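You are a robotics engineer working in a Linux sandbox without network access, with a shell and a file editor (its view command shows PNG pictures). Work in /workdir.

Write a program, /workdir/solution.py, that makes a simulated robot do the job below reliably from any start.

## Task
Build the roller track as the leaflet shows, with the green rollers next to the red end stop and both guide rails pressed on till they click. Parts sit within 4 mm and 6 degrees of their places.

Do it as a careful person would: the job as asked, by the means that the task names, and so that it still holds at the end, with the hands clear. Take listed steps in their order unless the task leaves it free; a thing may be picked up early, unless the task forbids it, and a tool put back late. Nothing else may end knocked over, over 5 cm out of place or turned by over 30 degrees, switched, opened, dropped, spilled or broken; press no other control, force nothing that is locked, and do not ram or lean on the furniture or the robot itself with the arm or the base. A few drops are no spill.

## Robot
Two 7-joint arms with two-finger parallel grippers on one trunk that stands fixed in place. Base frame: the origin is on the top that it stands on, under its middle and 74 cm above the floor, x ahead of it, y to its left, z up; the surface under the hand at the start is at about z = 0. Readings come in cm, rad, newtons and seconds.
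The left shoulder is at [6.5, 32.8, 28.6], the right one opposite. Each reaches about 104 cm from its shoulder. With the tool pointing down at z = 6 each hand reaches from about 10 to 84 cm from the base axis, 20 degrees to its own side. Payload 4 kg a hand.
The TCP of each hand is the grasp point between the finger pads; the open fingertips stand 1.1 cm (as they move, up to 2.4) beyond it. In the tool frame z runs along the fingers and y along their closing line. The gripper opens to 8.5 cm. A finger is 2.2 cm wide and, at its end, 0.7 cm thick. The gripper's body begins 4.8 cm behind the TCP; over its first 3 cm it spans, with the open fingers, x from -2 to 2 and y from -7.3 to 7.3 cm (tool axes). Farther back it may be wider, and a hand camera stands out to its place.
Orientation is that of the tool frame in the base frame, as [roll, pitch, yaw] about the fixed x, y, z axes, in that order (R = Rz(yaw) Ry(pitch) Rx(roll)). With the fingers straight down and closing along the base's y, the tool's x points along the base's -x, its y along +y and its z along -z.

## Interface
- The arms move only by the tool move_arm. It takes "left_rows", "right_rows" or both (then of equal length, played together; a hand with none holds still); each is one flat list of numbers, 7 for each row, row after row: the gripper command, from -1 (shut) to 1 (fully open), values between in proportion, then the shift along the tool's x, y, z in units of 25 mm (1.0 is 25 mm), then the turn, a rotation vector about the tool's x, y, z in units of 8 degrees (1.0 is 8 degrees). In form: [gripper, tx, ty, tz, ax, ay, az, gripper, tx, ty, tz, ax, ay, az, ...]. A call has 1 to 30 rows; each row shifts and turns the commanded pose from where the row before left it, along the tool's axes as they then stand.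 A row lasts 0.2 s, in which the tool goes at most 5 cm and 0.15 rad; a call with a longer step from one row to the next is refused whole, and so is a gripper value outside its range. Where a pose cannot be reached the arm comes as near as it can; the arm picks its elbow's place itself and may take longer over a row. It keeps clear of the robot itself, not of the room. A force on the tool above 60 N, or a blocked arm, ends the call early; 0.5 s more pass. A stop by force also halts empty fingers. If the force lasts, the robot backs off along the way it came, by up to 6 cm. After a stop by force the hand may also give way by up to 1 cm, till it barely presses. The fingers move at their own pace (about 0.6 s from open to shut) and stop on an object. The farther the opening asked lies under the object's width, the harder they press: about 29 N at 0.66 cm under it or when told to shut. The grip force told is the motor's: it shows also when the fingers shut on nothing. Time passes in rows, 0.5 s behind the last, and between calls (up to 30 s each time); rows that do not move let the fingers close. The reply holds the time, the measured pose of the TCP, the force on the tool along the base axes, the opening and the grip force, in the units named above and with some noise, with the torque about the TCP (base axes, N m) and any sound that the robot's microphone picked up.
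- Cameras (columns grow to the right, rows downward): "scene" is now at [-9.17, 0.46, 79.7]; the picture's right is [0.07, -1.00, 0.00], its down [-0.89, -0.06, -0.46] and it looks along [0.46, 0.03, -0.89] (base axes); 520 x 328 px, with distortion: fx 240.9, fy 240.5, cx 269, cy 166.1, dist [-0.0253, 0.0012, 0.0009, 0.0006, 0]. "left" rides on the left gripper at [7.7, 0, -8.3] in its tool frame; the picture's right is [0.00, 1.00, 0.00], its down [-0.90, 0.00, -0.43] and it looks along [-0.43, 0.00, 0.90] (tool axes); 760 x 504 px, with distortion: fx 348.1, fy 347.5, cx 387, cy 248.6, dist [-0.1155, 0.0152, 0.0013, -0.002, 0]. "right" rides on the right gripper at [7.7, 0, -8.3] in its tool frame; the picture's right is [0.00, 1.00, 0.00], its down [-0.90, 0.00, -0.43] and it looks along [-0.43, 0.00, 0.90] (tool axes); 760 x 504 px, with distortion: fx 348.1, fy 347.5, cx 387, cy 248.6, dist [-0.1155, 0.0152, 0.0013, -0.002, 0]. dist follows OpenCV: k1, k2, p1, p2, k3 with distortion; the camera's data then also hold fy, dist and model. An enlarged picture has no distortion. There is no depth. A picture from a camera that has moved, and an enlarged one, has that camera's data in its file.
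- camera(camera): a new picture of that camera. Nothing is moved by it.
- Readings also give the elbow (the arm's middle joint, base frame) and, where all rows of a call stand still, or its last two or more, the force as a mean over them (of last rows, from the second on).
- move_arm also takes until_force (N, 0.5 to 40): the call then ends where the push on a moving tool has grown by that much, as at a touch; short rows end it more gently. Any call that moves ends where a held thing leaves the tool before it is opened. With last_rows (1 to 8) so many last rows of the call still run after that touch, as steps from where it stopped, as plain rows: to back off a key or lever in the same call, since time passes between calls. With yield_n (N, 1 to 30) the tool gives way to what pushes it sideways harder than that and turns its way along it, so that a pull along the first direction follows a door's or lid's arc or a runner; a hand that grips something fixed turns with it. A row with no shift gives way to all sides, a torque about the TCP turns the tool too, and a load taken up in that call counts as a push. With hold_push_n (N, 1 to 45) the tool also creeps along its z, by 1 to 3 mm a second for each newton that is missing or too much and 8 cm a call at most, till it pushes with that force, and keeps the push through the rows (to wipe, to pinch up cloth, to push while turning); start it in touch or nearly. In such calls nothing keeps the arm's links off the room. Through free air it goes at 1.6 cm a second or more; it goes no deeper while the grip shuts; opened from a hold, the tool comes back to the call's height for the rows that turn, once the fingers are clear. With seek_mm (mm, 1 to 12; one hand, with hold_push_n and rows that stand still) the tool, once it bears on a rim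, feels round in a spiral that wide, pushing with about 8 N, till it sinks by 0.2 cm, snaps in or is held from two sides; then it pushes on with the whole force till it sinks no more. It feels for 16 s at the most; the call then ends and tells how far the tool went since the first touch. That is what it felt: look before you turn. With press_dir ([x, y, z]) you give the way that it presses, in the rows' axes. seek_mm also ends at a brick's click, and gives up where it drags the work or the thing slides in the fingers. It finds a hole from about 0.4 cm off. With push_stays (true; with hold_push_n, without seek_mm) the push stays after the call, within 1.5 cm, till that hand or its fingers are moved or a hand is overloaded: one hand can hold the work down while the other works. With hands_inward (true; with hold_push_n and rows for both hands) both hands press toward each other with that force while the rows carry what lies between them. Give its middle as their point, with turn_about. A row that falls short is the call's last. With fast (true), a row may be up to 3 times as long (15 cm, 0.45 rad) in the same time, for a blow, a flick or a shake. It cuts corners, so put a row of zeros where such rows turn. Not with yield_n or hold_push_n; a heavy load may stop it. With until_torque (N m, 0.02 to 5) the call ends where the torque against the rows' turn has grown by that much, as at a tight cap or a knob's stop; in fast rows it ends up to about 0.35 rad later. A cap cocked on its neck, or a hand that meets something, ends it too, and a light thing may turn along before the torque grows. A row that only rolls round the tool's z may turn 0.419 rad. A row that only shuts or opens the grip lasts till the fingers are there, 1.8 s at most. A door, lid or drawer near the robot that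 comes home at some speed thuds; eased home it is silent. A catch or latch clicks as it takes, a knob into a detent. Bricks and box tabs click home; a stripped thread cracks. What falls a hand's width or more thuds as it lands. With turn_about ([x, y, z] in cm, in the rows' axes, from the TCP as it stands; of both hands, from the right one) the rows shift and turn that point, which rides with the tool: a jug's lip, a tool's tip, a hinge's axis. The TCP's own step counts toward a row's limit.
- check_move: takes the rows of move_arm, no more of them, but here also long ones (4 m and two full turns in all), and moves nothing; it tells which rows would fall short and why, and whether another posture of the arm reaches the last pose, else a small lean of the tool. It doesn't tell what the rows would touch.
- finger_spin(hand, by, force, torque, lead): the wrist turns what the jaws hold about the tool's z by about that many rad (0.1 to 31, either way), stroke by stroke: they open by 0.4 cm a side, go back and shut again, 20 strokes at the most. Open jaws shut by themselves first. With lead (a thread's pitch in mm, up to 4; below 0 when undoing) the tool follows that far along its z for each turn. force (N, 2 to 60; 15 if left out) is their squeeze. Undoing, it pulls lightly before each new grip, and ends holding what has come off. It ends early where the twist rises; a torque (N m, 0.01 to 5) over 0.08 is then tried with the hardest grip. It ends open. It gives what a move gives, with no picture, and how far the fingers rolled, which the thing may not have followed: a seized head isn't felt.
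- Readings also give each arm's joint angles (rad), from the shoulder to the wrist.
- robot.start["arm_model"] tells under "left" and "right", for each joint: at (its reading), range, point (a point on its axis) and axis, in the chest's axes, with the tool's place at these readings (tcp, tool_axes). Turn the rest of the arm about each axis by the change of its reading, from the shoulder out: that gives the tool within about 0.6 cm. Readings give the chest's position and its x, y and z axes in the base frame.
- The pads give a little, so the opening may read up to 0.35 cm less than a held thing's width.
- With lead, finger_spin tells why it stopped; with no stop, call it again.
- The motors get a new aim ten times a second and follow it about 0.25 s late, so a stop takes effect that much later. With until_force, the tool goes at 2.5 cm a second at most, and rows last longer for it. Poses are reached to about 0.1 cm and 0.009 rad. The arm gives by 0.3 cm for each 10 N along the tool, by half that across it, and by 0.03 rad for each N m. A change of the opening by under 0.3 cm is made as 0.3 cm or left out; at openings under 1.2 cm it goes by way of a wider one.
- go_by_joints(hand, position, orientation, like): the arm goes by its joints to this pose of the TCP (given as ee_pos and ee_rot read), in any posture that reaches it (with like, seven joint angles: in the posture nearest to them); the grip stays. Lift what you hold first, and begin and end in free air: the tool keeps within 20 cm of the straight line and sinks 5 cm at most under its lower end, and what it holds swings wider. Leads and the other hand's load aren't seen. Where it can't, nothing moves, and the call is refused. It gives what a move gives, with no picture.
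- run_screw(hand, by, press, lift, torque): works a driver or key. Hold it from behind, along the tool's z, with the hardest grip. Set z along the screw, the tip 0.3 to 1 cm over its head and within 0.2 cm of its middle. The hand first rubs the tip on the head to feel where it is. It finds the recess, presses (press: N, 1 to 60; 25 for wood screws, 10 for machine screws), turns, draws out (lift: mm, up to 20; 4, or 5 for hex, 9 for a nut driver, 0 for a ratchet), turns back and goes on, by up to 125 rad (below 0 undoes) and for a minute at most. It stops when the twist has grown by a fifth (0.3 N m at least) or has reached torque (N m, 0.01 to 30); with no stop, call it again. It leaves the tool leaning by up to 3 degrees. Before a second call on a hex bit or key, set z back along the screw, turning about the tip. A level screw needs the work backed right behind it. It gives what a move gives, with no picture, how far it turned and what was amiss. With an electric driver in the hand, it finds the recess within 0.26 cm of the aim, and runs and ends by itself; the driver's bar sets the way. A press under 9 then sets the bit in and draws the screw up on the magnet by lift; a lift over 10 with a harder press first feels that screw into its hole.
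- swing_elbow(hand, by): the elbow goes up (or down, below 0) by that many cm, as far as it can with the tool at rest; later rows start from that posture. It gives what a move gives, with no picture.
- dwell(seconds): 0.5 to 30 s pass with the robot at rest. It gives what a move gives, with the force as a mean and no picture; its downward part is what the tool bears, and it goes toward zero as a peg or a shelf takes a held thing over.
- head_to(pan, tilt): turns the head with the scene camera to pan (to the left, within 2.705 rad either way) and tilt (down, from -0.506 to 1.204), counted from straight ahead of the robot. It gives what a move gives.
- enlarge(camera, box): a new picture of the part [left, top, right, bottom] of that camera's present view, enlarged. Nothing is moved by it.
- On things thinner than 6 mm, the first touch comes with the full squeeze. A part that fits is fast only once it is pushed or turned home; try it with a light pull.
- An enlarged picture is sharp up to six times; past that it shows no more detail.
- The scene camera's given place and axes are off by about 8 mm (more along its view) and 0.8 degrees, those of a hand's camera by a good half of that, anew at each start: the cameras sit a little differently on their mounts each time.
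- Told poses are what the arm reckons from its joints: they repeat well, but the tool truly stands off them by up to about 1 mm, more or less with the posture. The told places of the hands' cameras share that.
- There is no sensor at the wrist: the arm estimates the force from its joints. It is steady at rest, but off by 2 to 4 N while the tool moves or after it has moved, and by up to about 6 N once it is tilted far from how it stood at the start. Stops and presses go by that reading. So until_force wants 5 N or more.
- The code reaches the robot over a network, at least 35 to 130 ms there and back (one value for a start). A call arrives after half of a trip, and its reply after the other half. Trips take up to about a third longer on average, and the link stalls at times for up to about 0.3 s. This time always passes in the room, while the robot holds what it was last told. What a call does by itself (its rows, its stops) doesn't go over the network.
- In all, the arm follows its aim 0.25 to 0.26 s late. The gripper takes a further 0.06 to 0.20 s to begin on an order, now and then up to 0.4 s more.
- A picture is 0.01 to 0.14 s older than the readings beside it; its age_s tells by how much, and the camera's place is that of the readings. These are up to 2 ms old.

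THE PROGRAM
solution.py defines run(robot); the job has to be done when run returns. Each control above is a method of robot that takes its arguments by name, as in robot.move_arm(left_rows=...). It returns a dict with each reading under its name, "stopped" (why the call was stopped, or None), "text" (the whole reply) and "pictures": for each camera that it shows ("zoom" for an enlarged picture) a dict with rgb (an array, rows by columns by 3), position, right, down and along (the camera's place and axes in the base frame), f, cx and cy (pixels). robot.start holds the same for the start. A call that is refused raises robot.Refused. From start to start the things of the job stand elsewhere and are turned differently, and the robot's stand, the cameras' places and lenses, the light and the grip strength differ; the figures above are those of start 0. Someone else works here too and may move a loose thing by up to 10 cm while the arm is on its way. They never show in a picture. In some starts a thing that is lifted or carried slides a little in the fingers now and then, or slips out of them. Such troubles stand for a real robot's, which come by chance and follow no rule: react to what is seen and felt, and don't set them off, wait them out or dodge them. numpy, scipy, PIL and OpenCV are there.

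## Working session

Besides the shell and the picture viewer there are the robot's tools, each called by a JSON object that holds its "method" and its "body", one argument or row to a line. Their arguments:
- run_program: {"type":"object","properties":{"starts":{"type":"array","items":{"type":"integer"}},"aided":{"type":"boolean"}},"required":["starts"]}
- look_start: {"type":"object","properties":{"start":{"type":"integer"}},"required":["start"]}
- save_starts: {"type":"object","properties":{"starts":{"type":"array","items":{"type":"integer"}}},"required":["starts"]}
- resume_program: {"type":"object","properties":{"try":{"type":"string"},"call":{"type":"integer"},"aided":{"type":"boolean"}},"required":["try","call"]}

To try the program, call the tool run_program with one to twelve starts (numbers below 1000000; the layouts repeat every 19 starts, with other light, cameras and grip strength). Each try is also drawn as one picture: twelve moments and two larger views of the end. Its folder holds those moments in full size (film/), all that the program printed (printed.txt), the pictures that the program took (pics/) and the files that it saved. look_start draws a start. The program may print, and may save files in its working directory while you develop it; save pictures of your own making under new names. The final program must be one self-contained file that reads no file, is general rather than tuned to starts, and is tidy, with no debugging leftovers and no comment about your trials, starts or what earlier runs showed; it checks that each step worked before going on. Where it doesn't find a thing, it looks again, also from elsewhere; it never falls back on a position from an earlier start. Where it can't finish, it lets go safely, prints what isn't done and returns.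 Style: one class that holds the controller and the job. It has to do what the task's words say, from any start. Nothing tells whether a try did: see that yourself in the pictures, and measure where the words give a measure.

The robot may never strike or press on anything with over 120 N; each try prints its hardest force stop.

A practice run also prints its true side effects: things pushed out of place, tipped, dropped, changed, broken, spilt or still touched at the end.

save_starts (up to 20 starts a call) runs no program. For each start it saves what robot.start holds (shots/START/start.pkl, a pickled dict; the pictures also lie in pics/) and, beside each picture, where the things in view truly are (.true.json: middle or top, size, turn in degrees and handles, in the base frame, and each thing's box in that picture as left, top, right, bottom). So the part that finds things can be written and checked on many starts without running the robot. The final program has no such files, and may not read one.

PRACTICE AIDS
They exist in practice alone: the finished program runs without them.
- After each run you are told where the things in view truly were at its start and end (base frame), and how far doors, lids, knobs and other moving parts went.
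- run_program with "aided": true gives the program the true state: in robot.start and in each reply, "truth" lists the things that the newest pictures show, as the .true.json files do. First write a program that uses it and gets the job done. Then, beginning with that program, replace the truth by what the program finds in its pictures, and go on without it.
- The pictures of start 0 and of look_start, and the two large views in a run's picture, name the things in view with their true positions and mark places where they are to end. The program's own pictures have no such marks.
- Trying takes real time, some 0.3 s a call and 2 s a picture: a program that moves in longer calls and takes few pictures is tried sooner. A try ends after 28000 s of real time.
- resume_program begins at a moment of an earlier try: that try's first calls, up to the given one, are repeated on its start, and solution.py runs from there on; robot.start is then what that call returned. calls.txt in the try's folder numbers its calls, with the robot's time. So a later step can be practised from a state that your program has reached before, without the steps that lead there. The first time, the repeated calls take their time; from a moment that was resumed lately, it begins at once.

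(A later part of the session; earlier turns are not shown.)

```bash
cd /workdir; sed -n 760,1190p dev/core.py
```

```text
            views.append(self.look(hand))
        self.loose = [(kind, place) for kind, place in self.loose if abs(place[1, 3] - y) > 8]
        for kind in filter(self.needed, NAME):
            fits = [self.trace(views, kind, rough, 1.5) for view in views
                    for rough in self.detect(view, kind, floor + HALF[kind][2], (33, y), (22, 22))
                    if not self.by_leaflet(rough)]
            self.adopt(views, kind, [fit for fit in fits if kind != fallen or fit[1] > 0.8])
            if kind == fallen:
                sightings = [(pair, rough) for pair in (views, views[::-1])
                             for rough in self.detect(pair[0], kind, floor + 3, (33, y), (22, 22), 0.15)]
                for pair, rough in sightings:
                    if self.lacking(kind) > 0 and not (self.by_leaflet(rough) or self.known(pair[0], kind, rough)):
                        fits += self.trace_fallen(pair, kind, rough)
                        self.adopt(views, kind, [fit for fit in fits if fit[1] > 0.8])
                self.adopt(views, kind, fits)

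    def adopt(self, views, kind, fits):
        """Notes the parts that fits show, the best first; a fit that runs through a better one is left out."""
        hand = views[0].camera
        for place, share in sorted(fits, key=lambda fit: -fit[1]):
            core = carry(place, np.outer(np.linspace(-0.9, 0.9, 20), (HALF[kind][0], 0, 0)))
            clash = any(inside(other, where, core).sum() > 3 for other, where in self.loose + self.covers(hand))
            if self.lacking(kind) > 0 and not clash and self.convincing(views, kind, place, share):
                self.note(hand, kind, place)

    def by_leaflet(self, place):
        """Whether a place lies behind the frame, where the leaflet leans and shows drawn parts."""
        ahead, aside = place[:2, 3] - self.frame['left'][:2, 3]
        return ahead > HALF['frame'][0] + 1.5 and abs(aside) < 32

    def known(self, view, kind, rough):
        """Whether what a picture shows at rough is a part of the kind that has been noted before."""
        eye = view.pose[:3, 3]
        sight = carry(pose(eye), np.outer(np.linspace(0.7, 1.3, 60), rough[:3, 3] - eye))
        return any(inside(kind, place, sight).any() and abs(place[:3, 0] @ rough[:3, 0]) > 0.8
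                   for other, place in self.loose + self.covers(view.camera) if other == kind)

    def note(self, hand, kind, place):
        """Takes note of a part, as fitted if it lies in a seat of its kind."""
        if kind in ROLLERS:
            place = lying(place[:3, 3], place[:3, 0])
        self.forget(place)
        for step, (other, seat) in enumerate(STEPS):
            if other == kind and abs(place[2, 2]) > 0.95 and any(self.in_seat(hand, kind, place @ turn, seat)
                                                                  for turn in EITHER_WAY):
                self.fitted[step] = (kind, seat)
                return
        self.loose.append((kind, place))

    def forget(self, place):
        self.loose = [(kind, other) for kind, other in self.loose if norm(other[:3, 3] - place[:3, 3]) > 1.2]

    def needed(self, kind):
        return sum(other == kind and step not in self.fitted for step, (other, _) in enumerate(STEPS))

    def lacking(self, kind):
        """How many more parts of a kind the track needs than are known to lie about."""
        return self.needed(kind) - sum(other == kind for other, _ in self.loose)

    def hints(self):
        """The y of each part that the head's camera suggests and that is lacking."""
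        for hand in HANDS:
            self.park(hand)
        view, frame = self.look('scene'), self.frame['left']
        for kind in NAME:
            for hint in self.detect(view, kind, frame[2, 3] + HALF[kind][2])[:self.needed(kind) + 2]:
                on_frame = (np.abs(carry(inv(frame), hint[:3, 3])[:2]) < np.add(HALF['frame'][:2], 2)).all()
                known = any(other == kind and norm(place[:3, 3] - hint[:3, 3]) < 4.5 for other, place in self.loose)
                if self.lacking(kind) > 0 and not (on_frame or known or self.by_leaflet(hint)):
                    yield hint[1, 3]

    def search(self, kind):
        """Looks for the parts of a kind: where there was trouble, where there are hints, then all over."""
        if self.trouble is not None:
            for y in (self.trouble, self.trouble + 9, self.trouble - 9):
                if self.lacking(kind) > 0:
                    self.survey(y, fallen=kind)
            self.trouble = None
        if self.lacking(kind) > 0:
            for y in self.hints():
                self.survey(y)
        for y in (36, 22, 8, -6, -20, -34):
            if self.lacking(kind) > 0:
                self.survey(y, fallen=kind)
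        if self.lacking(kind) >= max(self.needed(kind), 1):
            raise LookupError(f'no loose {NAME[kind]} is to be found')

    # ------------------------------------------------------------------ handling parts

    def crowding(self, hand, place, tool, opening):
        """How much of the open hand would be in the way of the other things."""
        points = carry(tool, gripper_points(opening))
        blocked = points[:, 2] < min(self.frame[hand][2, 3], place[2, 3] - 0.6)
        for other, where in self.loose + self.covers(hand, frame=True):
            if other == 'frame' or norm(where[:3, 3] - place[:3, 3]) > 1.2:
                blocked |= inside(other, where, points)
        return blocked.sum()

    def grips(self, kind):
        """Every way to take hold of a loose part of a kind, with a cost for being unusual."""
        rolls = (0, 25, -25) if kind in ROLLERS else (0, 180)
        tables = [(np.eye(4), HALF[kind][1], GRIP[kind], 0)]
        if kind in SIDE_GRIP:
            tables.append((ON_SIDE, HALF[kind][2], SIDE_GRIP[kind], 30))
        for where, turn, roll, (stance, half, (alongs, above, leans), cost) in itertools.product(
                [place for other, place in self.loose if other == kind], EITHER_WAY, rolls, tables):
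            place = where @ turn @ pose(roll=roll)
            upward = place @ stance
            fallen = where[2, 3] > self.frame['left'][2, 3] + HALF[kind][2] + 0.4
            for along, lean, play in itertools.product(alongs, leans, (1.4, 0.6)) if upward[2, 2] > 0.5 else ():
                yield SimpleNamespace(
                    kind=kind, place=place, stance=stance, width=2 * half, opening=2 * half + play,
                    grip=stance @ pose((along, 0, above), pitch=lean) @ DOWN,
                    cost=(cost + 4 * leans.index(lean) + 3 * alongs.index(along) - 2 * play
                          + 40 * abs(upward[2, 1]) - 45 * fallen))

    def plan(self, kind, seat):
        """The easiest way to bring a part to a seat."""
        ways = []
        for way in self.grips(kind):
            tool = way.place @ way.grip
            crowding = self.crowding('left', way.place, tool, way.opening)
            way.cost += 25 * (crowding > 0) + crowding + sum(15 for spot in self.bad_grips
                                                             if norm(spot - tool[:3, 3]) < 0.8)
            for hand, turn in itertools.product(HANDS, EITHER_WAY):
                goal = self.frame[hand] @ seat @ turn @ inv(way.stance) @ way.grip
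                effort = strain(hand, tool) + strain(hand, goal)
                cost = (way.cost + effort + abs(wrap(heading(goal) - heading(tool))) / 45 + 3 * (hand in self.parked)
                        + 12 * (SIDE[hand] * (way.place[1, 3] - self.frame[hand][1, 3]) < 0))
                if effort < 100:
                    ways.append((cost, way, hand, seat @ turn))
        if not ways:
            self.loose = [(other, place) for other, place in self.loose if other != kind]
            raise RuntimeError(f'the {NAME[kind]} lies out of reach')
        _, way, way.hand, way.seat = min(ways, key=lambda entry: entry[0])
        return way

    def still_there(self, hand, kind, place, reach):
        """The pose of the part that the hand is about to take."""
        views = [self.look(hand)]
        seen, share = self.trace(views, kind, place, reach)
        if not self.convincing(views, kind, seen, share + 0.1):
            raise RuntimeError(f'the {NAME[kind]} is not where it was')
        return seen

    def take(self, way):
        """Picks up a part as planned and lifts it over everything."""
        hand, kind, place = way.hand, way.kind, way.place
        hover = way.stance @ raised(inv(way.stance) @ way.grip, 7.5)
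        self.forget(place)
        self.visit(hand, place @ hover)
        self.set_opening(hand, way.opening)
        place = self.still_there(hand, kind, place, 1.0)
        self.settle(hand, place @ hover)
        self.move(hand, self.aim[hand] @ inv(hover) @ way.grip, step=0.5, until_force=TOUCH)
        place = self.still_there(hand, kind, place, 0.5)
        if norm((inv(self.tool(hand)) @ place @ way.grip)[:3, 3]) > 0.45:
            self.bad_grips.append((place @ way.grip)[:3, 3])
            self.nudge(hand, kind, place, way.opening)
            raise RuntimeError(f'the fingers do not get round the {NAME[kind]}')
        if kind not in self.home or place[2, 2] > 0.998 and place[2, 3] < self.frame[hand][2, 3] + HALF[kind][2] + 0.3:
            self.home[kind] = levelled(place)
        self.grasp(hand, kind, place, way.stance, way.width)
        self.lift(hand, self.tool(hand)[2, 3] + self.skyline(kind) - place[2, 3] + half_height(kind, place))
        self.measure_held()

    def nudge(self, hand, kind, place, opening):
        """Drags a part with the shut fingertips toward the side that has more room."""
        level = levelled(place)
        side = min((-1, 1), key=lambda side: self.crowding(hand, place, level @ pose((0, 2 * side, 1.5)) @ DOWN, opening))
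        top = np.abs(place[2, 1:3]) @ HALF[kind][1:] if kind not in ROLLERS else HALF[kind][1]
        self.lift(hand, TRANSIT - 2)
        self.set_opening(hand, 0.0)
        self.visit(hand, level @ pose((0, -0.3 * side, top + fingertip(0) + 2)) @ DOWN)
        if self.lower(hand, 3):
            self.move(hand, level @ pose((0, 3 * side, -0.2)) @ inv(level) @ self.aim[hand], step=1.0)

    def skyline(self, kind):
        """The height at which a carried part's underside passes over everything."""
        floor = self.frame['left'][2, 3]
        tops = [place[2, 3] + half_height(other, place) for other, place in self.loose + self.covers('left')]
        return max(tops + [floor + PIN_TOP]) + 0.4 + 0.1 * HALF[kind][0]

    def grasp(self, hand, kind, place, stance, width):
        """Shuts the fingers on a part, which squares it between them."""
        self.set_opening(hand, 0.0)
        local = inv(self.tool(hand)) @ place @ stance
        squared = pose(local[:3, 3] * [1, 0, 1], pitch=np.degrees(np.arctan2(-local[2, 0], local[0, 0])))
        self.held = SimpleNamespace(hand=hand, kind=kind, width=width, place=squared @ inv(stance))
        self.check_grip()

    def check_grip(self):
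        held = self.held
        if abs(self.state[held.hand + '_opening'] - held.width + 0.1) > 0.35:
            self.held = None
            raise RuntimeError(f'the {NAME[held.kind]} is not in the fingers')

    def measure_held(self):
        """Measures how the part sits in the fingers; gives the picture."""
        self.check_grip()
        held = self.held
        view = self.look(held.hand)
        fits = []
        for ranges in ({}, {0: (2.0, 0.1), 2: (1.2, 0.2), 4: (0.28, 0.0175)}):
            place = self.scan([view], held.kind, view.tool @ held.place, ranges, about=view.tool)
            place = self.scan([view], held.kind, place, {0: (0.2, 0.1), 1: (0.2, 0.05), 2: (0.3, 0.1), 4: (0.03, 0.01)},
                              about=view.tool)
            fits.append(self.fit([view], held.kind, place, (2, 0.1, 2, 0.005, 0.5, 0.01), about=view.tool))
        place, share = fits[int(fits[1][1] > fits[0][1] + 0.02)]
        if share < 0.65:
            raise RuntimeError(f'it is not clear how the {NAME[held.kind]} sits in the fingers')
        held.place = inv(view.tool) @ place
        return view

    def refit_frame(self, view):
        held = [(self.held.kind, view.tool @ self.held.place)] if self.held else []
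        frame, share = self.fit([view], 'frame', self.frame[view.camera], (0.3, 0.3, 0.05, 0.001, 0.001, 0.01),
                                self.covers(view.camera) + held, radii=(5, 3, 2, 1.5))
        if share > 0.4:
            self.frame[view.camera] = frame

    def misfit(self, hand, kind, place, seat):
        """How far the ends of a part lie beside and above their places."""
        ends = np.outer((-1, 1), (HOLE_AT.get(kind, AXLE_END), 0, 0))
        offsets = carry(place, ends) - carry(self.frame[hand] @ seat, ends)
        return norm(offsets[:, :2], axis=1).max(), offsets[:, 2].max()

    def in_seat(self, hand, kind, place, seat):
        beside, above = self.misfit(hand, kind, place, seat)
        return beside < 0.5 and above < 0.85

    def carry_over(self, place, height=0.0):
        """Carries the held part over everything till it hangs above a place, by at least this height."""
        held = self.held
        now = self.tool(held.hand) @ held.place
        skyline = self.skyline(held.kind)
        self.lift(held.hand, self.tool(held.hand)[2, 3] + skyline - now[2, 3] + half_height(held.kind, now) - 0.3)
        height = max(height, skyline - place[2, 3] + HALF[held.kind][2])
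        self.travel(held.hand, raised(place, height) @ inv(held.place))
        return height

    def insert(self, seat):
        """Carries the held part over its seat and lowers it in."""
        held = self.held
        hand, kind = held.hand, held.kind
        hover = ENTRY[kind] + 0.7

        def over_seat():
            return raised(self.frame[hand] @ seat, hover) @ inv(held.place)

        self.carry_over(self.frame[hand] @ seat, hover + 1)
        self.refit_frame(self.measure_held())
        for shift in ((0, 0), (0, 0), (0.12, 0), (-0.12, 0), (0, 0.12), (0, -0.12)):
            for _ in range(4):
                target = over_seat()
                self.settle(hand, pose((*shift, 0)) @ target, held.place[:3, 3])
                self.refit_frame(self.measure_held())
                if self.misfit(hand, kind, raised(target @ held.place, -hover), seat)[0] < 0.08:
                    break
            self.lower(hand, hover + 0.6, step=0.25)
            self.refit_frame(self.measure_held())
            beside, above = self.misfit(hand, kind, self.tool(hand) @ held.place, seat)
            if beside < 0.4 and above < 0.9:
                return
            self.lift(hand, over_seat()[2, 3])
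        raise RuntimeError(f'the {NAME[kind]} does not go into its seat')

    def let_go(self):
        held, self.held = self.held, None
        self.set_opening(held.hand, held.width + 0.7)
        self.lift(held.hand, TRANSIT)

    def is_seated(self, view, kind, seat):
        """Whether a picture shows a part of the kind in a seat."""
        hand = view.camera
        covers = [(other, place) for other, place in self.covers(hand)
                  if norm(place[:3, 3] - (self.frame[hand] @ seat)[:3, 3]) > 0.1]
        place = self.scan([view], kind, self.frame[hand] @ seat, {0: (0.2, 0.1), 1: (0.3, 0.1)}, covers)
        place, share = self.fit([view], kind, place, (0.3, 0.3, 0.2, 0.005, 0.02, 0.02), covers)
        return self.convincing([view], kind, place, share + 0.1) and self.in_seat(hand, kind, place, seat)

    def put_down(self):
        """Sets the held part down, as it lies in the fingers, at a place that a part was taken from."""
        held = self.held
        stance = np.eye(4) if abs(held.place[1, 1]) > 0.7 else inv(ON_SIDE)
        place = min((self.home[held.kind] @ turn @ stance for turn in EITHER_WAY),
                    key=lambda place: strain(held.hand, place @ inv(held.place)))
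        self.lower(held.hand, self.carry_over(place) + HALF[held.kind][2])
        self.let_go()
        self.note(held.hand, held.kind, raised(place, half_height(held.kind, place) - HALF[held.kind][2]))

    def stand_up(self):
        """Passes a part that was taken lying on its side to the other hand, which sets it down upright."""
        giver, kind = self.held.hand, self.held.kind
        taker = HANDS[1 - HANDS.index(giver)]
        turn = EITHER_WAY[int(abs(heading(self.tool(giver))) > 100)]
        self.carry_over(pose(np.subtract(MEETING, (5, 0, 0))) @ turn @ inv(ON_SIDE))
        given = pose(MEETING, roll=-45 * SIDE[giver]) @ turn @ inv(ON_SIDE)
        self.travel(giver, given @ inv(self.held.place))
        self.measure_held()
        place = (self.frame[taker] @ inv(self.frame[giver]) @ self.tool(giver) @ self.held.place
                 @ inv(given) @ pose(MEETING, roll=45 * SIDE[giver]) @ turn @ ABOUT_FACE)
        grip = pose((TAKEOVER_AT[kind], 0, GRIP[kind][1])) @ DOWN
        self.set_opening(taker, 2 * HALF[kind][1] + 2)
        self.parked.discard(taker)
        self.travel(taker, place @ raised(grip, 8))
        self.settle(taker, place @ raised(grip, 6))
        self.go(taker, place @ grip, step=0.5, until_force=TOUCH + 3)
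        self.grasp(taker, kind, place, np.eye(4), 2 * HALF[kind][1])
        self.set_opening(giver, 2 * HALF[kind][2] + 1.5)
        self.go(giver, self.aim[giver] @ pose((0, 0, -8)), step=2)
        self.park(giver)
        self.measure_held()
        self.put_down()

    # ------------------------------------------------------------------ the job

    def fit_part(self, step):
        kind, seat = STEPS[step]
        way = self.plan(kind, seat)
        self.take(way)
        if way.stance is ON_SIDE:
            self.stand_up()
            return
        self.insert(way.seat)
        self.let_go()
        if not self.is_seated(self.look(way.hand), kind, seat):
            raise RuntimeError(f'the {NAME[kind]} is not in its seat')
        self.fitted[step] = (kind, seat)

    def press_rail(self, step):
        """Presses on a rail's middle with shut fingers till it clicks."""
        tips = pose((0, 0, HALF['rail'][2] + fingertip(0))) @ DOWN
        _, hand, top = min(((strain(hand, top) + 5 * (hand in self.parked), hand, top) for hand in HANDS
                            for top in (self.frame[hand] @ STEPS[step][1] @ turn @ tips for turn in EITHER_WAY)),
                           key=lambda way: way[0])
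        self.visit(hand, raised(top, 5))
        self.set_opening(hand, 0.0)
        for depth in (1.8, 2.3):
            self.settle(hand, raised(top, 1.5))
            self.heard.clear()
            self.lower(hand, 2.0, step=0.25)
            if self.tool(hand)[2, 3] > top[2, 3] + 0.45:
                del self.fitted[step]
                raise RuntimeError('the guide rail stands on a pin')
            self.move(hand, raised(self.aim[hand], -depth), step=0.25, rest=4)
            self.lift(hand, top[2, 3] + 1.5)
            if any('snap' in sound or 'click' in sound for sound in self.heard):
                self.clicked.add(step)
                self.lift(hand, TRANSIT)
                return
        raise RuntimeError('the guide rail does not click')

    def recover(self):
        """Empties the fingers and gets the hands clear of the work."""
        if self.held:
            self.check_grip()
            self.put_down()
        for hand in HANDS:
            if self.opening[hand] == 0 and self.state[hand + '_opening'] > 0.3:
                self.set_opening(hand, min(self.state[hand + '_opening'] + 0.8, FULL_OPENING))
            self.lift(hand, TRANSIT)

    def attempt(self, action, *arguments, tries=8):
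        """Does something, and tries it anew after a setback."""
        for number in range(tries):
            try:
                if number:
                    self.recover()
                return action(*arguments)
            except (RuntimeError, self.robot.Refused) as problem:
                print('Setback:', problem)
                for hand in set(HANDS) - self.parked:
                    self.trouble = self.tool(hand)[1, 3]
        raise LookupError('it has been tried too often')

    def do_step(self, step):
        kind = STEPS[step][0]
        for _ in range(3):
            if step not in self.fitted:
                self.search(kind)
            if step not in self.fitted:
                self.fit_part(step)
        if step not in self.fitted:
            raise RuntimeError(f'the {NAME[kind]} keeps falling over')
        if kind == 'rail' and step not in self.clicked:
            self.press_rail(step)

    def inspect(self):
        """Looks the track over and forgets the parts that are not in their seats."""
        hand = 'right'
        self.visit(hand, self.frame[hand] @ pose((0, 0, 21), -90) @ DOWN)
        self.set_opening(hand, FULL_OPENING)
        view = self.look(hand)
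        self.refit_frame(view)
        self.fitted = {step: part for step, part in self.fitted.items() if self.is_seated(view, *part)}
        self.trouble = self.frame[hand][1, 3]

    def build(self):
        self.attempt(self.raise_elbows, tries=2)
        rough = self.attempt(self.find_frame, tries=2)
        for hand in HANDS:
            self.attempt(self.calibrate, hand, rough, tries=3)
        self.trouble = None
        before_rails = sum(kind != 'rail' for kind, _ in STEPS)
        for count in (before_rails, len(STEPS)):
            for step in range(count):
                self.attempt(self.do_step, step)
            self.attempt(self.inspect, tries=2)

    def withdraw(self):
        self.recover()
        for hand in HANDS:
            self.park(hand)

    def run(self):
        for action in (self.build, partial(self.attempt, self.withdraw, tries=3)):
            try:
                action()
            except LookupError as problem:
                print('Giving up:', problem)
        missing = [f'{NAME[kind]} of step {step + 1}' for step, (kind, _) in enumerate(STEPS)
                   if step not in self.fitted or kind == 'rail' and step not in self.clicked]
        print('Not done: ' + ', '.join(missing) if missing else 'The roller track is built.')


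def run(robot):
    RollerTrackJob(robot).run()
```

```bash
cd /workdir; cat dev/wrap.py; echo -----; cat dev/drop2.py; echo -----; cat dev/mk.sh dev/ev.sh; echo ----; cat dev/off.py; ls runs
```

```text
# ---- practice logging ----
import pickle as _pk, time as _tm, traceback as _tb
import builtins as _bi
_lines=[]
def print(*a,**k): _lines.append(' '.join(str(x) for x in a))
def _show(p):
    return '(%.2f %.2f %.2f | %.1f %.1f %.1f)' % (*p[:3,3], *Rotation.from_matrix(p[:3,:3]).as_euler('xyz',degrees=True))
class _Dev(RollerTrackJob):
    n=0; pics=0; log=[]
    def call(self, control, **a):
        super().call(control, **a); self.n+=1
        st=self.state; h=a.get('hand') or ('left' if 'left_rows' in a else 'right')
        extra=[l[:200] for l in st['text'].split('\n') if not l.startswith(('time','left_','right_','chest','head pan','left joints','right joints','truth'))]
        extra=[('TOUCH' if 'changed by as much' in l else l) for l in extra]
        if extra or control!='move_arm' or 'until_force' in a or VERBOSE:
            print(f'  [{self.n}] t={st["time"]} {control} {h} {_show(self.tool(h)@DOWN)} F{st[h+"_contact_force"]} o={st[h+"_opening"]} g={st[h+"_grip_force"]} j={np.degrees(st[h+"_joint angles"]).astype(int).tolist()}',*extra)
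        self.maxelb=max(getattr(self,'maxelb',0),st['left_elbow'][1] if self.n>3 else 0)
    seen_truth=[]
    def truth(self,reply):
        for t in reply.get('truth') or []:
            if not any(w in t['name'] for w in ('roller','stop','rail','frame')): continue
            key=(t['name'],tuple(t.get('centre',t.get('top',()))),t.get('yaw') or 0,t.get('tilt') or 0,tuple(t.get('foot_top_z',())))
            if not any(k[0]==key[0] and norm(np.subtract(k[1],key[1]))<0.25 and abs(wrap(k[2]-key[2],180))<2 and (abs(k[3]-key[3])<2 or 'roller' in k[0]) for k in self.seen_truth):
                self.seen_truth.append(key); print('      TRUTH',*key)
    def look(self, camera):
        reply=self.robot.camera(camera=camera); self.truth(reply)
        v=self.make_view(reply['pictures'][camera],camera); self.n+=1; self.pics+=1
        self.log.append(dict(truth=reply.get('truth'),n=self.n,camera=camera,state={k:x for k,x in self.state.items() if k!='pictures'},mount=dict(self.mount),told=self.told_mount,frame=dict(self.frame),fitted=dict(self.fitted),held=None if self.held is None else dict(vars(self.held)),loose=list(self.loose)))
        print(f'  [{self.n}] PIC {self.pics} {camera}', _show(v.tool@DOWN) if camera in HANDS else '')
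        return v
    def convincing(self, views, kind, place, share):
        r=super().convincing(views, kind, place, share)
        if share>0.4 or not self.quiet: print(f'      {kind} {_show(place)} share {share:.2f} col {max(self.colour_share(v,kind,place) for v in views):.2f} {"ok" if r else "NO"}')
        return r
    quiet=False
    shares=[]
    def fit(self,*a,**k):
        r=super().fit(*a,**k); self.shares=self.shares[-5:]+[round(float(r[1]),2)]; return r
    def survey(self,*a,**k):
        self.quiet=True; print('  SURVEY',a,k)
        try: return super().survey(*a,**k)
        finally: self.quiet=False; print('    loose',[(k,_show(p)) for k,p in self.loose])
    def calibrate(self,hand,rough):
        super().calibrate(hand,rough); print('CAL',hand,_show(inv(self.told_mount[hand])@self.mount[hand]),_show(self.frame[hand]))
    def measure_held(self,*a,**k):
        r=super().measure_held(*a,**k); print('      inhand',_show(inv(self.held.place)@DOWN),'at',_show(self.tool(self.held.hand)@self.held.place),'sh',self.shares[-3:],'frame',_show(self.frame[self.held.hand])); return r
    def misfit(self,*a):
        r=super().misfit(*a); print('      misfit %.2f %.2f'%r); return r
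    def do_step(self,step):
        print('STEP',step,STEPS[step][0],'t',self.state['time']); return super().do_step(step)
    def take(self,w):
        print('  take',w.hand,w.kind,_show(w.place),'grip',_show(w.grip@DOWN),'open',w.opening,'cost',round(w.cost,1),'SIDE' if w.stance is ON_SIDE else ''); return super().take(w)
VERBOSE=False
_CLS=_Dev
def run(robot):
    j=_CLS(robot); t0=_tm.process_time()
    try: j.run()
    except Exception: print('CRASH',_tb.format_exc()[-450:])
    _pk.dump(j.log,open('log.pkl','wb'))
    print('calls',j.n,'pics',j.pics,'t',j.state['time'],'cpu',round(_tm.process_time()-t0),'maxelb',j.maxelb)
    open('log.txt','w').write('\n'.join(_lines)+'\n')
    _bi.print('\n'.join(l[:(900 if l.startswith('CRASH') else 110)] for l in _lines if not l.startswith((' ','STEP','CAL')))[-900:])
-----

DROPS=set(range(9)); SHARE=(0.15,1.0); SEED=0
class _Drop(_Dev):
    step=None; dropped=set()
    def do_step(self,step):
        self.step=step; return super().do_step(step)
    def insert(self, seat):
        if self.step in self.dropped or self.step not in DROPS: return super().insert(seat)
        self.dropped.add(self.step)
        rng=np.random.default_rng(SEED+self.step+10*int(abs(self.robot.start['pictures']['scene']['position'][0])*1000))
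        share=rng.uniform(*SHARE)
        held=self.held; hand,kind=held.hand,held.kind
        place=self.frame[hand]@seat
        goal=raised(place,max(ENTRY[kind]+1.7,self.skyline(kind)-place[2,3]+HALF[kind][2]))@inv(held.place)
        start=self.aim[hand]
        def at(f):
            p=start@twist(np.r_[0,0,0,f*turn_between(start,goal)]); p[:3,3]=start[:3,3]+f*(goal[:3,3]-start[:3,3]); return p
        L=norm(goal[:3,3]-start[:3,3]); v=1.7
        f0=max(share-5*v/L,0)
        if f0>0: self.travel(hand,at(f0))
        a=self.aim[hand]; step=inv(a)@at(f0+v/L)
        rv=Rotation.from_matrix(step[:3,:3]).as_rotvec()
        op=2*(held.width+0.4)/FULL_OPENING-1
        rows=[[-1 if r<2 else op,*(step[:3,3]/2.5),*(rv/np.radians(8))] for r in range(6)]
        self.call('move_arm',**{hand+'_rows':np.ravel(rows).tolist()})
        self.aim[hand]=self.tool(hand); self.opening[hand]=held.width+0.4; self.held=None
        print(' DROP',kind,'share %.2f'%share,_show(self.tool(hand)@DOWN))
        raise RuntimeError('forced '+kind)
_CLS=_Drop
-----
cd /workdir; cat dev/core.py dev/wrap.py > solution.py; python3 -m py_compile solution.py && echo built
# ev.sh run pattern before after [maxmatches] [width]
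grep -v "loose \[\|go_by_joints\|misfit" /workdir/runs/$1/log.txt | sed -e 's/ j=\[[^]]*\]//' -e 's/ frame (.*//' -e 's/the commanded pose is.*//' -e 's/ t=[0-9.]*//' -e 's/  */ /g' | grep -m${5:-1} -B$3 -A$4 -- "$2" | cut -c1-${6:-135}
----
from core import *
import pickle,json,time
class Rb: pass
def job(start):
    r=Rb(); r.start=pickle.load(open(f'/workdir/shots/{start}/start.pkl','rb')); return RollerTrackJob(r)
def load(J,path,hand):
    pic=pickle.load(open(path,'rb'))
    if 'st' in pic: J.state=pic['st']
    return J.make_view(pic,hand)
def draw(J,view,items,out,scale=2,crop=None,mask=True):
    im=cv2.resize(np.clip(view.image,0,255).astype(np.uint8),None,fx=scale,fy=scale,interpolation=cv2.INTER_CUBIC)
    if mask:
        cs,_=cv2.findContours((view.clear>0).astype(np.uint8),cv2.RETR_LIST,cv2.CHAIN_APPROX_SIMPLE)
        cv2.drawContours(im,[(c*scale).astype(np.int32) for c in cs],-1,(0,255,255),1)
    for it in items:
        kind,place=it[:2]; covers=it[2] if len(it)>2 else ()
        local=inv(view.pose)@place
        pts,n=J.visible_edges(view,kind,local,covers)
        px=(project(view,carry(local,pts[:,:3]))+0.5)*scale-0.5
        for p in px: cv2.circle(im,(int(round(p[0]*8)),int(round(p[1]*8))),10,(255,0,255),-1,cv2.LINE_AA,3)
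    if crop: im=im[crop[1]*scale:crop[3]*scale,crop[0]*scale:crop[2]*scale]
    cv2.imwrite(out,im[...,::-1])
def show(p):
    return np.round(p[:3,3],3),np.round(Rotation.from_matrix(p[:3,:3]).as_euler('xyz',degrees=True),2)
import glob,os
from types import SimpleNamespace
from PIL import Image
def replay(run,k):
    """job and view as they were at picture k (1-based) of a try"""
    run=glob.glob(f'/workdir/runs/{run}*')[0]
    L=pickle.load(open(run+'/log.pkl','rb'))[k-1]
    files=[f for f in sorted(glob.glob(run+'/pics/*.json')) if not os.path.basename(f).startswith('000') and 'true' not in f]
    f=files[k-1]; pic=json.load(open(f)); pic['rgb']=np.array(Image.open(f[:-5]+'.png').convert('RGB'))
    J=job(0); J.state=L['state']; J.mount=L['mount']; J.told_mount=L['told']; J.frame=L['frame']; J.fitted=L['fitted']; J.loose=L['loose']
    J.held=SimpleNamespace(**L['held']) if L['held'] else None
    return J,J.make_view(pic,L['camera'])
002_start0
003_start0
004_start0
005_start0
005_start2
005_start5
006_start0
007_start0
008_start0
009_start0
010_start0
011_start0
012_start0
013_start1
013_start2
013_start3
013_start4
013_start5
013_start6
014_start1
014_start10
014_start11
014_start3
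014_start6
014_start7
014_start8
014_start9
015_start9
016_start0
016_start1
016_start3
016_start4
016_start5
016_start6
017_start3
017_start4
018_start3
018_start4
019_start1
019_start10
019_start3
019_start5
019_start6
```

```bash
cd /workdir; sh dev/mk.sh
```

```text
built
```

{"method": "run_program", "body": {
  "starts": [3,8,9],
  "aided": true
}}

```text
start 3: the program ran to its end; ended at 416 s after 278 calls; force stops 0; side effects: none; picture: runs/020_start3/film.png
truly, at the start (base frame, cm): steel roller middle [32.5, 35.0, 2.6], turned 0.0 degrees; steel roller middle [44.5, 35.0, 2.6], turned 0.0 degrees; steel roller middle [32.5, -29.5, 2.6], turned 0.0 degrees; steel roller middle [44.5, -29.5, 2.6], turned 0.0 degrees; green brake roller middle [38.8, 32.2, 2.6], turned -9.0 degrees; green brake roller middle [38.5, -29.5, 2.6], turned 0.0 degrees; end stop middle [26.5, 35.0, 3.7], turned 0.0 degrees; guide rail middle [33.5, -14.5, 2.3], turned 0.0 degrees; guide rail middle [33.5, -18.9, 2.3], turned 0.0 degrees; brown work board middle [32.5, 5.0, 0.9], turned -90.0 degrees; track frame middle [32.5, 15.0, 4.1], turned 0.0 degrees; leaflet middle [59.9, 8.0, 13.3], turned -90.0 degrees
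truly, at the end (base frame, cm): steel roller middle [34.6, 14.9, 4.6], turned 0.0 degrees; steel roller middle [30.3, 14.9, 4.6], turned 0.0 degrees; steel roller middle [25.9, 15.0, 4.6], turned 0.0 degrees; steel roller middle [21.4, 14.9, 4.6], turned 0.0 degrees; green brake roller middle [39.1, 14.9, 4.6], turned 0.0 degrees; green brake roller middle [43.4, 14.8, 4.6], turned 0.0 degrees; end stop middle [46.7, 14.8, 6.7], turned 0.0 degrees; guide rail middle [32.5, 21.8, 6.7], turned 0.0 degrees; guide rail middle [32.5, 8.0, 6.7], turned 0.0 degrees; orange t-shirt middle [59.7, -34.8, 4.0], its own corners (two of the hem, then the upper outer ends) [[55.3, -35.4, 0.6], [59.8, -35.5, 0.5], [65.2, -42.5, 0.5], [58.4, -23.7, 0.5]], the middle of its top edge [64.4, -33.2, 0.6], 19% lying open; white clothes tub middle [59.9, -34.0, 3.8], turned -90.0 degrees; bundle of card pads middle [60.6, 57.0, 1.4], turned -87.0 degrees; track frame middle [32.5, 14.9, 4.1], turned 0.0 degrees; leaflet middle [59.9, 8.0, 13.3], turned -90.0 degrees
The roller track is built.
calls 278 pics 80 t 416.0 cpu 54 maxelb 35.71

start 8: the program ran to its end; ended at 466 s after 318 calls; force stops 0; side effects: none; picture: runs/020_start8/film.png
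truly, at the start (base frame, cm): steel roller middle [32.5, 30.0, 2.6], turned 0.0 degrees; steel roller middle [44.5, 30.0, 2.6], turned 0.0 degrees; steel roller middle [32.5, -34.5, 2.6], turned 0.0 degrees; steel roller middle [44.5, -34.5, 2.6], turned 0.0 degrees; green brake roller middle [38.5, 30.0, 2.6], turned 0.0 degrees; green brake roller middle [38.5, -34.5, 2.6], turned 0.0 degrees; end stop middle [26.5, 30.0, 3.7], turned 0.0 degrees; guide rail middle [33.5, -19.5, 2.3], turned 0.0 degrees; guide rail middle [33.5, -23.9, 2.3], turned 0.0 degrees; leaflet middle [59.9, 3.0, 13.3], turned -90.0 degrees; brown work board middle [32.5, 0.0, 0.9], turned -90.0 degrees; track frame middle [32.5, 10.0, 4.1], turned 0.0 degrees; bundle of card pads middle [60.6, 52.0, 1.4], turned -87.0 degrees; orange t-shirt middle [59.7, -39.8, 4.0], its own corners (two of the hem, then the upper outer ends) [[55.3, -40.4, 0.6], [59.8, -40.5, 0.5], [65.2, -47.5, 0.5], [58.4, -28.7, 0.5]], the middle of its top edge [64.4, -38.2, 0.6], 19% lying open; white clothes tub middle [59.9, -39.0, 3.8], turned -90.0 degrees
truly, at the end (base frame, cm): steel roller middle [30.2, 9.9, 4.6], turned 0.0 degrees; steel roller middle [25.8, 9.9, 4.6], turned 0.0 degrees; steel roller middle [34.7, 10.0, 4.6], turned 0.0 degrees; steel roller middle [21.4, 9.9, 4.6], turned 0.0 degrees; green brake roller middle [43.5, 10.1, 4.6], turned 0.0 degrees; green brake roller middle [39.0, 10.1, 4.6], turned 0.0 degrees; end stop middle [46.8, 10.1, 6.7], turned 0.0 degrees; guide rail middle [32.4, 16.9, 6.7], turned 0.0 degrees; guide rail middle [32.5, 3.1, 6.7], turned 0.0 degrees; orange t-shirt middle [59.7, -39.8, 4.0], its own corners (two of the hem, then the upper outer ends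) [[55.3, -40.4, 0.6], [59.8, -40.5, 0.5], [65.2, -47.5, 0.5], [58.4, -28.7, 0.5]], the middle of its top edge [64.4, -38.2, 0.6], 19% lying open; white clothes tub middle [59.9, -39.0, 3.8], turned -90.0 degrees; bundle of card pads middle [60.6, 52.0, 1.4], turned -87.0 degrees; track frame middle [32.5, 10.0, 4.1], turned 0.0 degrees
The roller track is built.
calls 318 pics 81 t 465.7 cpu 56 maxelb 35.71

start 9: the program ran to its end; ended at 446 s after 286 calls; force stops 0; side effects: none; picture: runs/020_start9/film.png
truly, at the start (base frame, cm): steel roller middle [32.5, 35.0, 2.6], turned 0.0 degrees; steel roller middle [44.5, 35.0, 2.6], turned 0.0 degrees; steel roller middle [32.5, -29.5, 2.6], turned 0.0 degrees; steel roller middle [44.5, -29.5, 2.6], turned 0.0 degrees; green brake roller middle [38.5, 35.0, 2.6], turned 0.0 degrees; green brake roller middle [38.5, -29.5, 2.6], turned 0.0 degrees; end stop middle [26.5, 35.0, 3.7], turned 0.0 degrees; guide rail middle [33.5, -14.5, 2.3], turned 0.0 degrees; guide rail middle [33.5, -18.9, 2.3], turned 0.0 degrees; bundle of card pads middle [60.6, 57.0, 1.4], turned -87.0 degrees; brown work board middle [32.5, 5.0, 0.9], turned -90.0 degrees; leaflet middle [59.9, 8.0, 13.3], turned -90.0 degrees; track frame middle [32.5, 15.0, 4.1], turned 0.0 degrees
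truly, at the end (base frame, cm): steel roller middle [34.7, 14.9, 4.6], turned 0.0 degrees; steel roller middle [30.2, 14.9, 4.6], turned 0.0 degrees; steel roller middle [25.8, 15.0, 4.6], turned 0.0 degrees; steel roller middle [21.5, 15.0, 4.6], turned 0.0 degrees; green brake roller middle [39.1, 14.9, 4.6], turned 0.0 degrees; green brake roller middle [43.5, 14.9, 4.6], turned 0.0 degrees; end stop middle [46.8, 14.8, 6.7], turned 0.0 degrees; guide rail middle [32.5, 21.8, 6.7], turned 0.0 degrees; guide rail middle [32.5, 8.0, 6.7], turned 0.0 degrees; orange t-shirt middle [59.7, -34.8, 4.0], its own corners (two of the hem, then the upper outer ends) [[55.3, -35.4, 0.6], [59.8, -35.5, 0.5], [65.2, -42.5, 0.5], [58.4, -23.7, 0.5]], the middle of its top edge [64.4, -33.2, 0.6], 19% lying open; white clothes tub middle [59.9, -34.0, 3.8], turned -90.0 degrees; bundle of card pads middle [60.6, 57.0, 1.4], turned -87.0 degrees; track frame middle [32.5, 14.9, 4.1], turned 0.0 degrees; leaflet middle [59.9, 8.0, 13.3], turned -90.0 degrees
The roller track is built.
calls 286 pics 80 t 446.4 cpu 57 maxelb 36.59
```

```bash
cd /workdir; for s in 3 8 9; do echo == $s; grep -n "Setback\|STEP\|heard" runs/020_start$s/log.txt | cut -c1-200 | head -30; done; ls runs/020_start8
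```

```text
== 3
46:STEP 0 steel t 66.6
156:STEP 1 steel t 140.7
188:STEP 2 steel t 172.4
221:STEP 3 steel t 206.4
251:STEP 4 green t 232.4
281:STEP 5 green t 259.1
314:STEP 6 stop t 291.4
360:STEP 0 steel t 319.9
361:STEP 1 steel t 319.9
362:STEP 2 steel t 319.9
363:STEP 3 steel t 319.9
364:STEP 4 green t 319.9
365:STEP 5 green t 319.9
366:STEP 6 stop t 319.9
367:STEP 7 rail t 319.9
400:  [237] t=359.8 move_arm right (32.45 21.84 10.21 | 0.3 0.1 -0.0) F[-2.4, -8.4, 22.7] o=0.0 g=23.0 j=[63, 50, 0, 65, 0, 63, 115] heard: snap
401:STEP 8 rail t 361.5
434:  [269] t=399.3 move_arm right (32.50 8.07 10.21 | 0.0 0.0 0.1) F[-3.6, -7.2, 29.7] o=0.0 g=23.1 j=[55, 37, -2, 94, 1, 48, 121] heard: snap
== 8
47:STEP 0 steel t 68.4
156:STEP 1 steel t 141.3
190:STEP 2 steel t 177.2
220:STEP 3 steel t 204.0
257:STEP 4 green t 239.4
289:STEP 5 green t 270.3
323:STEP 6 stop t 303.1
376:STEP 0 steel t 345.8
377:STEP 1 steel t 345.8
378:STEP 2 steel t 345.8
379:STEP 3 steel t 345.8
380:STEP 4 green t 345.8
381:STEP 5 green t 345.8
382:STEP 6 stop t 345.8
383:STEP 7 rail t 345.8
416:  [262] t=390.8 move_arm right (32.42 16.93 10.21 | -0.0 -0.1 0.7) F[-4.3, -10.9, 27.7] o=0.0 g=20.2 j=[60, 45, -2, 77, 1, 57, 117] heard: snap
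417:STEP 8 rail t 392.3
456:  [302] t=441.7 move_arm left (32.48 3.01 10.18 | -0.0 -0.1 0.2) F[-5.6, 8.3, 37.0] o=0.0 g=19.3 j=[46, 28, -2, 112, 1, 39, 129] heard: snap
== 9
46:STEP 0 steel t 79.2
156:STEP 1 steel t 161.2
188:STEP 2 steel t 198.1
221:STEP 3 steel t 232.6
251:STEP 4 green t 258.9
281:STEP 5 green t 285.8
314:STEP 6 stop t 319.5
361:STEP 0 steel t 350.2
362:STEP 1 steel t 350.2
363:STEP 2 steel t 350.2
364:STEP 3 steel t 350.2
365:STEP 4 green t 350.2
366:STEP 5 green t 350.2
367:STEP 6 stop t 350.2
368:STEP 7 rail t 350.2
401:  [248] t=391.4 move_arm right (32.51 21.93 10.20 | 0.4 0.1 -0.3) F[-2.3, -8.4, 26.5] o=0.0 g=29.1 j=[64, 50, 0, 65, 0, 63, 115] heard: snap
402:STEP 8 rail t 393.0
435:  [277] t=429.5 move_arm right (32.47 8.14 10.20 | 0.1 0.0 0.1) F[-4.2, -8.2, 31.0] o=0.0 g=29.1 j=[56, 37, -1, 94, 0, 48, 122] heard: snap
calls.txt
film
film.png
log.pkl
log.txt
pics
printed.txt
solution.py
```

View /workdir/runs/020_start8/film.png

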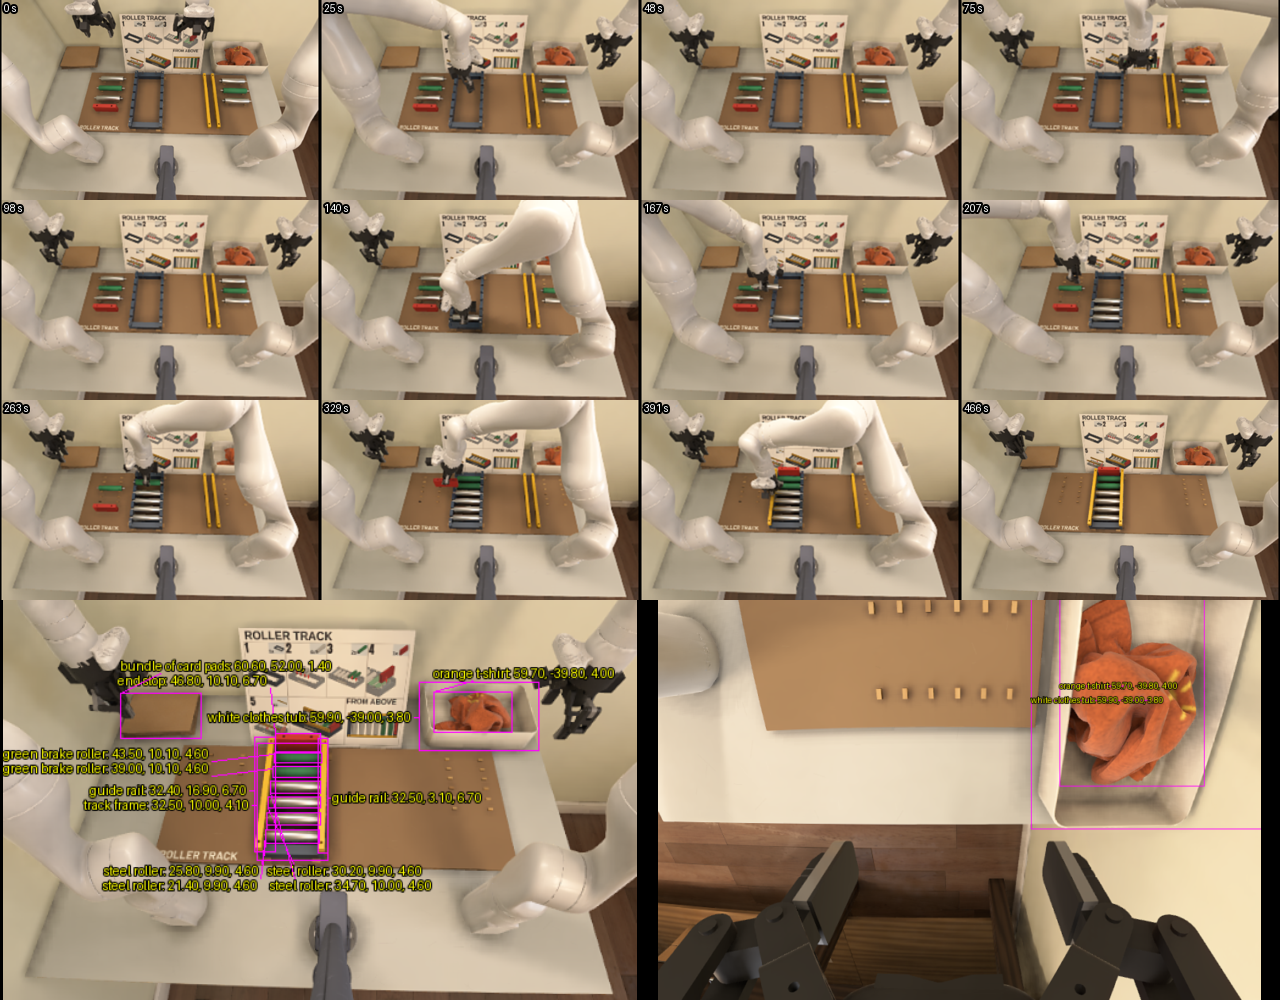

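```bash
cd /workdir; for s in 8 9; do echo == $s; grep "inhand\|  take" runs/020_start$s/log.txt | cut -c1-62 | awk '{$1=$1};1' | uniq | head -48; done; cat dev/core.py dev/wrap.py dev/drop2.py > solution.py
```

```text
== 8
take right steel (44.51 -34.50 2.60 | 0.0 -0.0 -89.9) grip (
inhand (-0.02 -0.01 1.48 | -0.0 -0.1 -0.2) at (44.48 -34
inhand (-0.02 -0.01 1.47 | -0.0 -0.1 -0.2) at (21.51 10.
inhand (-0.02 -0.01 1.47 | -0.0 -0.1 -0.2) at (21.56 10.
inhand (-0.02 -0.00 1.47 | -0.0 -0.0 -0.3) at (21.51 9.9
take left steel (44.51 30.04 2.61 | -0.0 -0.0 90.0) grip (0.
inhand (-0.02 0.01 1.42 | 0.0 -0.1 0.1) at (44.45 30.04
inhand (-0.01 0.01 1.41 | 0.0 -0.2 0.1) at (25.96 9.99 9
inhand (-0.02 0.01 1.41 | 0.0 -0.2 0.1) at (25.96 9.90 7
inhand (0.05 -0.00 1.20 | -0.0 -1.9 0.1) at (25.93 9.77
take left steel (32.51 30.04 2.60 | 0.0 -0.0 89.7) grip (0.0
inhand (0.02 0.01 1.49 | 0.0 -0.1 0.0) at (32.53 30.00 9
inhand (0.02 0.01 1.48 | 0.0 -0.3 0.0) at (30.36 9.87 9.
inhand (0.02 0.01 1.48 | 0.0 -0.3 0.0) at (30.29 9.96 7.
inhand (0.02 0.01 1.48 | 0.0 -0.3 0.0) at (30.31 9.92 4.
take right steel (32.49 -34.52 2.58 | -0.0 -0.1 -89.9) grip
inhand (0.03 -0.00 1.63 | -0.0 16.1 -0.2) at (32.54 -34.
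inhand (-0.08 0.01 1.78 | -0.0 13.2 -0.2) at (34.61 9.94
inhand (-0.06 0.02 1.81 | -0.1 13.6 -0.4) at (34.64 9.93
inhand (-0.07 0.01 1.80 | -0.0 13.4 -0.2) at (34.69 9.98
inhand (-0.04 -0.00 1.60 | -0.0 13.5 0.0) at (34.68 9.97
take right green (38.50 -34.51 2.58 | 0.0 -0.0 -89.8) grip (
inhand (0.02 -0.00 1.48 | 0.0 0.0 0.2) at (38.45 -34.50
inhand (0.02 -0.00 1.72 | 0.0 -0.0 -0.0) at (38.95 9.99
inhand (0.02 -0.00 1.72 | 0.0 -0.1 -0.0) at (39.01 10.02
inhand (0.01 -0.01 1.71 | -0.0 -0.1 -0.0) at (39.04 9.98
take left green (38.51 30.04 2.61 | -0.0 -0.0 90.1) grip (0.
inhand (0.00 0.01 1.50 | 0.0 -0.2 0.0) at (38.52 30.01 9
inhand (0.00 0.01 1.49 | 0.0 -0.3 0.0) at (43.31 10.01 9
inhand (0.01 0.01 1.49 | 0.0 -0.4 0.0) at (43.32 10.03 7
inhand (-0.00 0.01 1.47 | 0.0 -0.5 0.0) at (43.44 10.01
take right stop (26.50 29.99 3.71 | -0.1 0.0 -90.0) grip (0.
inhand (0.06 0.02 2.73 | -0.0 21.9 -0.1) at (26.44 30.02
inhand (0.05 0.01 2.75 | -0.1 22.2 -0.2) at (46.72 10.02
inhand (0.06 0.01 2.78 | -0.1 22.6 -0.2) at (46.67 10.05
inhand (0.01 -0.01 3.21 | -0.0 22.3 -0.1) at (46.72 10.0
take right rail (33.48 -19.48 2.28 | 0.1 0.0 0.1) grip (-5.8
inhand (-5.87 -0.01 2.03 | -0.0 12.3 -0.0) at (33.46 -19
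inhand (-5.87 -0.01 2.01 | -0.0 12.4 -0.1) at (32.38 16.
inhand (-5.88 -0.01 2.00 | -0.0 12.3 -0.1) at (32.40 17.
inhand (-5.88 -0.01 2.01 | -0.0 12.3 -0.1) at (32.42 16.
take left rail (33.47 -23.87 2.32 | 0.2 -0.1 0.1) grip (-5.8
inhand (-5.74 0.01 2.04 | 0.0 0.2 0.2) at (33.50 -23.82
inhand (-5.73 0.01 2.02 | 0.0 0.4 0.2) at (32.46 3.12 12
inhand (-5.72 0.01 2.04 | 0.0 0.4 0.1) at (32.49 3.09 8.
inhand (-5.72 0.01 2.03 | -0.0 0.5 -0.0) at (32.52 3.11
== 9
take right steel (44.43 -29.51 2.65 | 0.0 -0.0 -89.8) grip (
inhand (-0.04 -0.00 1.68 | 0.0 1.4 0.1) at (44.41 -29.69
inhand (0.05 0.00 1.74 | -0.0 0.1 -0.2) at (21.59 15.07
inhand (0.05 -0.00 1.74 | -0.0 0.1 -0.2) at (21.63 14.96
inhand (0.05 -0.00 1.74 | -0.0 0.1 -0.2) at (21.54 15.01
take right steel (32.44 -29.55 2.63 | 0.0 -0.0 -89.8) grip (
inhand (-0.05 0.01 1.78 | 0.0 1.8 0.1) at (32.40 -29.63
inhand (0.03 -0.00 1.54 | 0.0 -0.1 0.2) at (25.96 15.22
inhand (0.03 -0.00 1.54 | 0.0 -0.0 0.2) at (25.98 15.03
inhand (0.02 -0.00 1.53 | 0.0 -0.1 0.1) at (25.96 15.01
take left steel (44.52 35.00 2.64 | 0.0 -0.0 89.9) grip (0.0
inhand (-0.05 -0.01 1.46 | -0.0 -0.2 0.1) at (44.49 35.0
inhand (-0.05 -0.01 1.45 | -0.0 -0.2 0.1) at (30.29 15.0
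inhand (-0.05 -0.01 1.45 | -0.0 -0.2 0.1) at (30.35 14.9
inhand (0.03 -0.02 1.22 | -0.0 -2.0 0.2) at (30.35 14.85
take left steel (32.51 35.04 2.58 | 0.0 -0.0 90.1) grip (0.0
inhand (0.02 -0.01 1.53 | -0.0 0.0 0.1) at (32.50 35.06
inhand (0.02 -0.01 1.69 | -0.0 -0.2 0.1) at (34.67 14.98
inhand (0.02 -0.01 1.69 | -0.0 -0.2 0.1) at (34.67 14.96
inhand (0.13 -0.01 1.67 | -0.0 0.3 0.1) at (34.72 14.87
take left green (38.53 35.02 2.61 | 0.0 -0.0 90.0) grip (0.0
inhand (-0.00 -0.01 1.47 | -0.0 -0.2 0.1) at (38.46 35.0
inhand (0.01 -0.01 1.45 | -0.0 -0.4 0.1) at (38.98 14.95
inhand (0.01 -0.01 1.45 | -0.0 -0.4 0.1) at (39.02 15.01
inhand (-0.00 -0.01 1.44 | -0.0 -0.4 0.1) at (39.06 15.0
take right green (38.44 -29.55 2.62 | -0.0 -0.0 -89.8) grip
inhand (0.00 0.00 1.54 | 0.0 0.4 0.1) at (38.43 -29.57 9
inhand (0.02 -0.00 1.49 | 0.0 -0.0 0.1) at (43.47 15.04
inhand (0.02 -0.00 1.49 | 0.0 -0.1 0.1) at (43.40 14.95
inhand (0.02 -0.00 1.47 | -0.0 -0.1 0.1) at (43.47 14.92
take right stop (26.54 34.99 3.76 | 0.0 -0.0 -90.2) grip (0.
inhand (0.06 -0.01 2.73 | -0.0 22.0 -0.2) at (26.53 34.9
inhand (0.06 -0.00 2.78 | -0.1 22.8 -0.3) at (46.78 14.9
inhand (0.06 -0.01 2.79 | -0.1 22.9 -0.3) at (46.73 14.8
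inhand (0.06 -0.00 2.76 | -0.1 22.5 -0.3) at (46.79 14.8
take right rail (33.38 -14.56 2.26 | 0.3 -0.0 0.1) grip (-5.
inhand (-5.88 -0.01 2.04 | -0.0 12.2 -0.1) at (33.50 -14
inhand (-5.88 -0.01 1.97 | -0.0 12.6 -0.2) at (32.53 21.
inhand (-5.88 -0.01 1.98 | -0.0 12.5 -0.2) at (32.50 21.
inhand (-5.88 -0.00 1.99 | -0.0 12.5 -0.2) at (32.52 21.
take right rail (33.43 -18.92 2.38 | 0.1 0.0 0.2) grip (-5.8
inhand (-5.83 0.00 2.17 | -0.0 12.4 -0.2) at (33.45 -18.
inhand (-5.83 -0.00 2.13 | -0.0 12.6 -0.2) at (32.46 8.1
inhand (-5.83 -0.00 2.12 | -0.0 12.7 -0.2) at (32.46 8.0
inhand (-5.83 -0.01 2.08 | -0.0 12.8 -0.2) at (32.50 8.0
```

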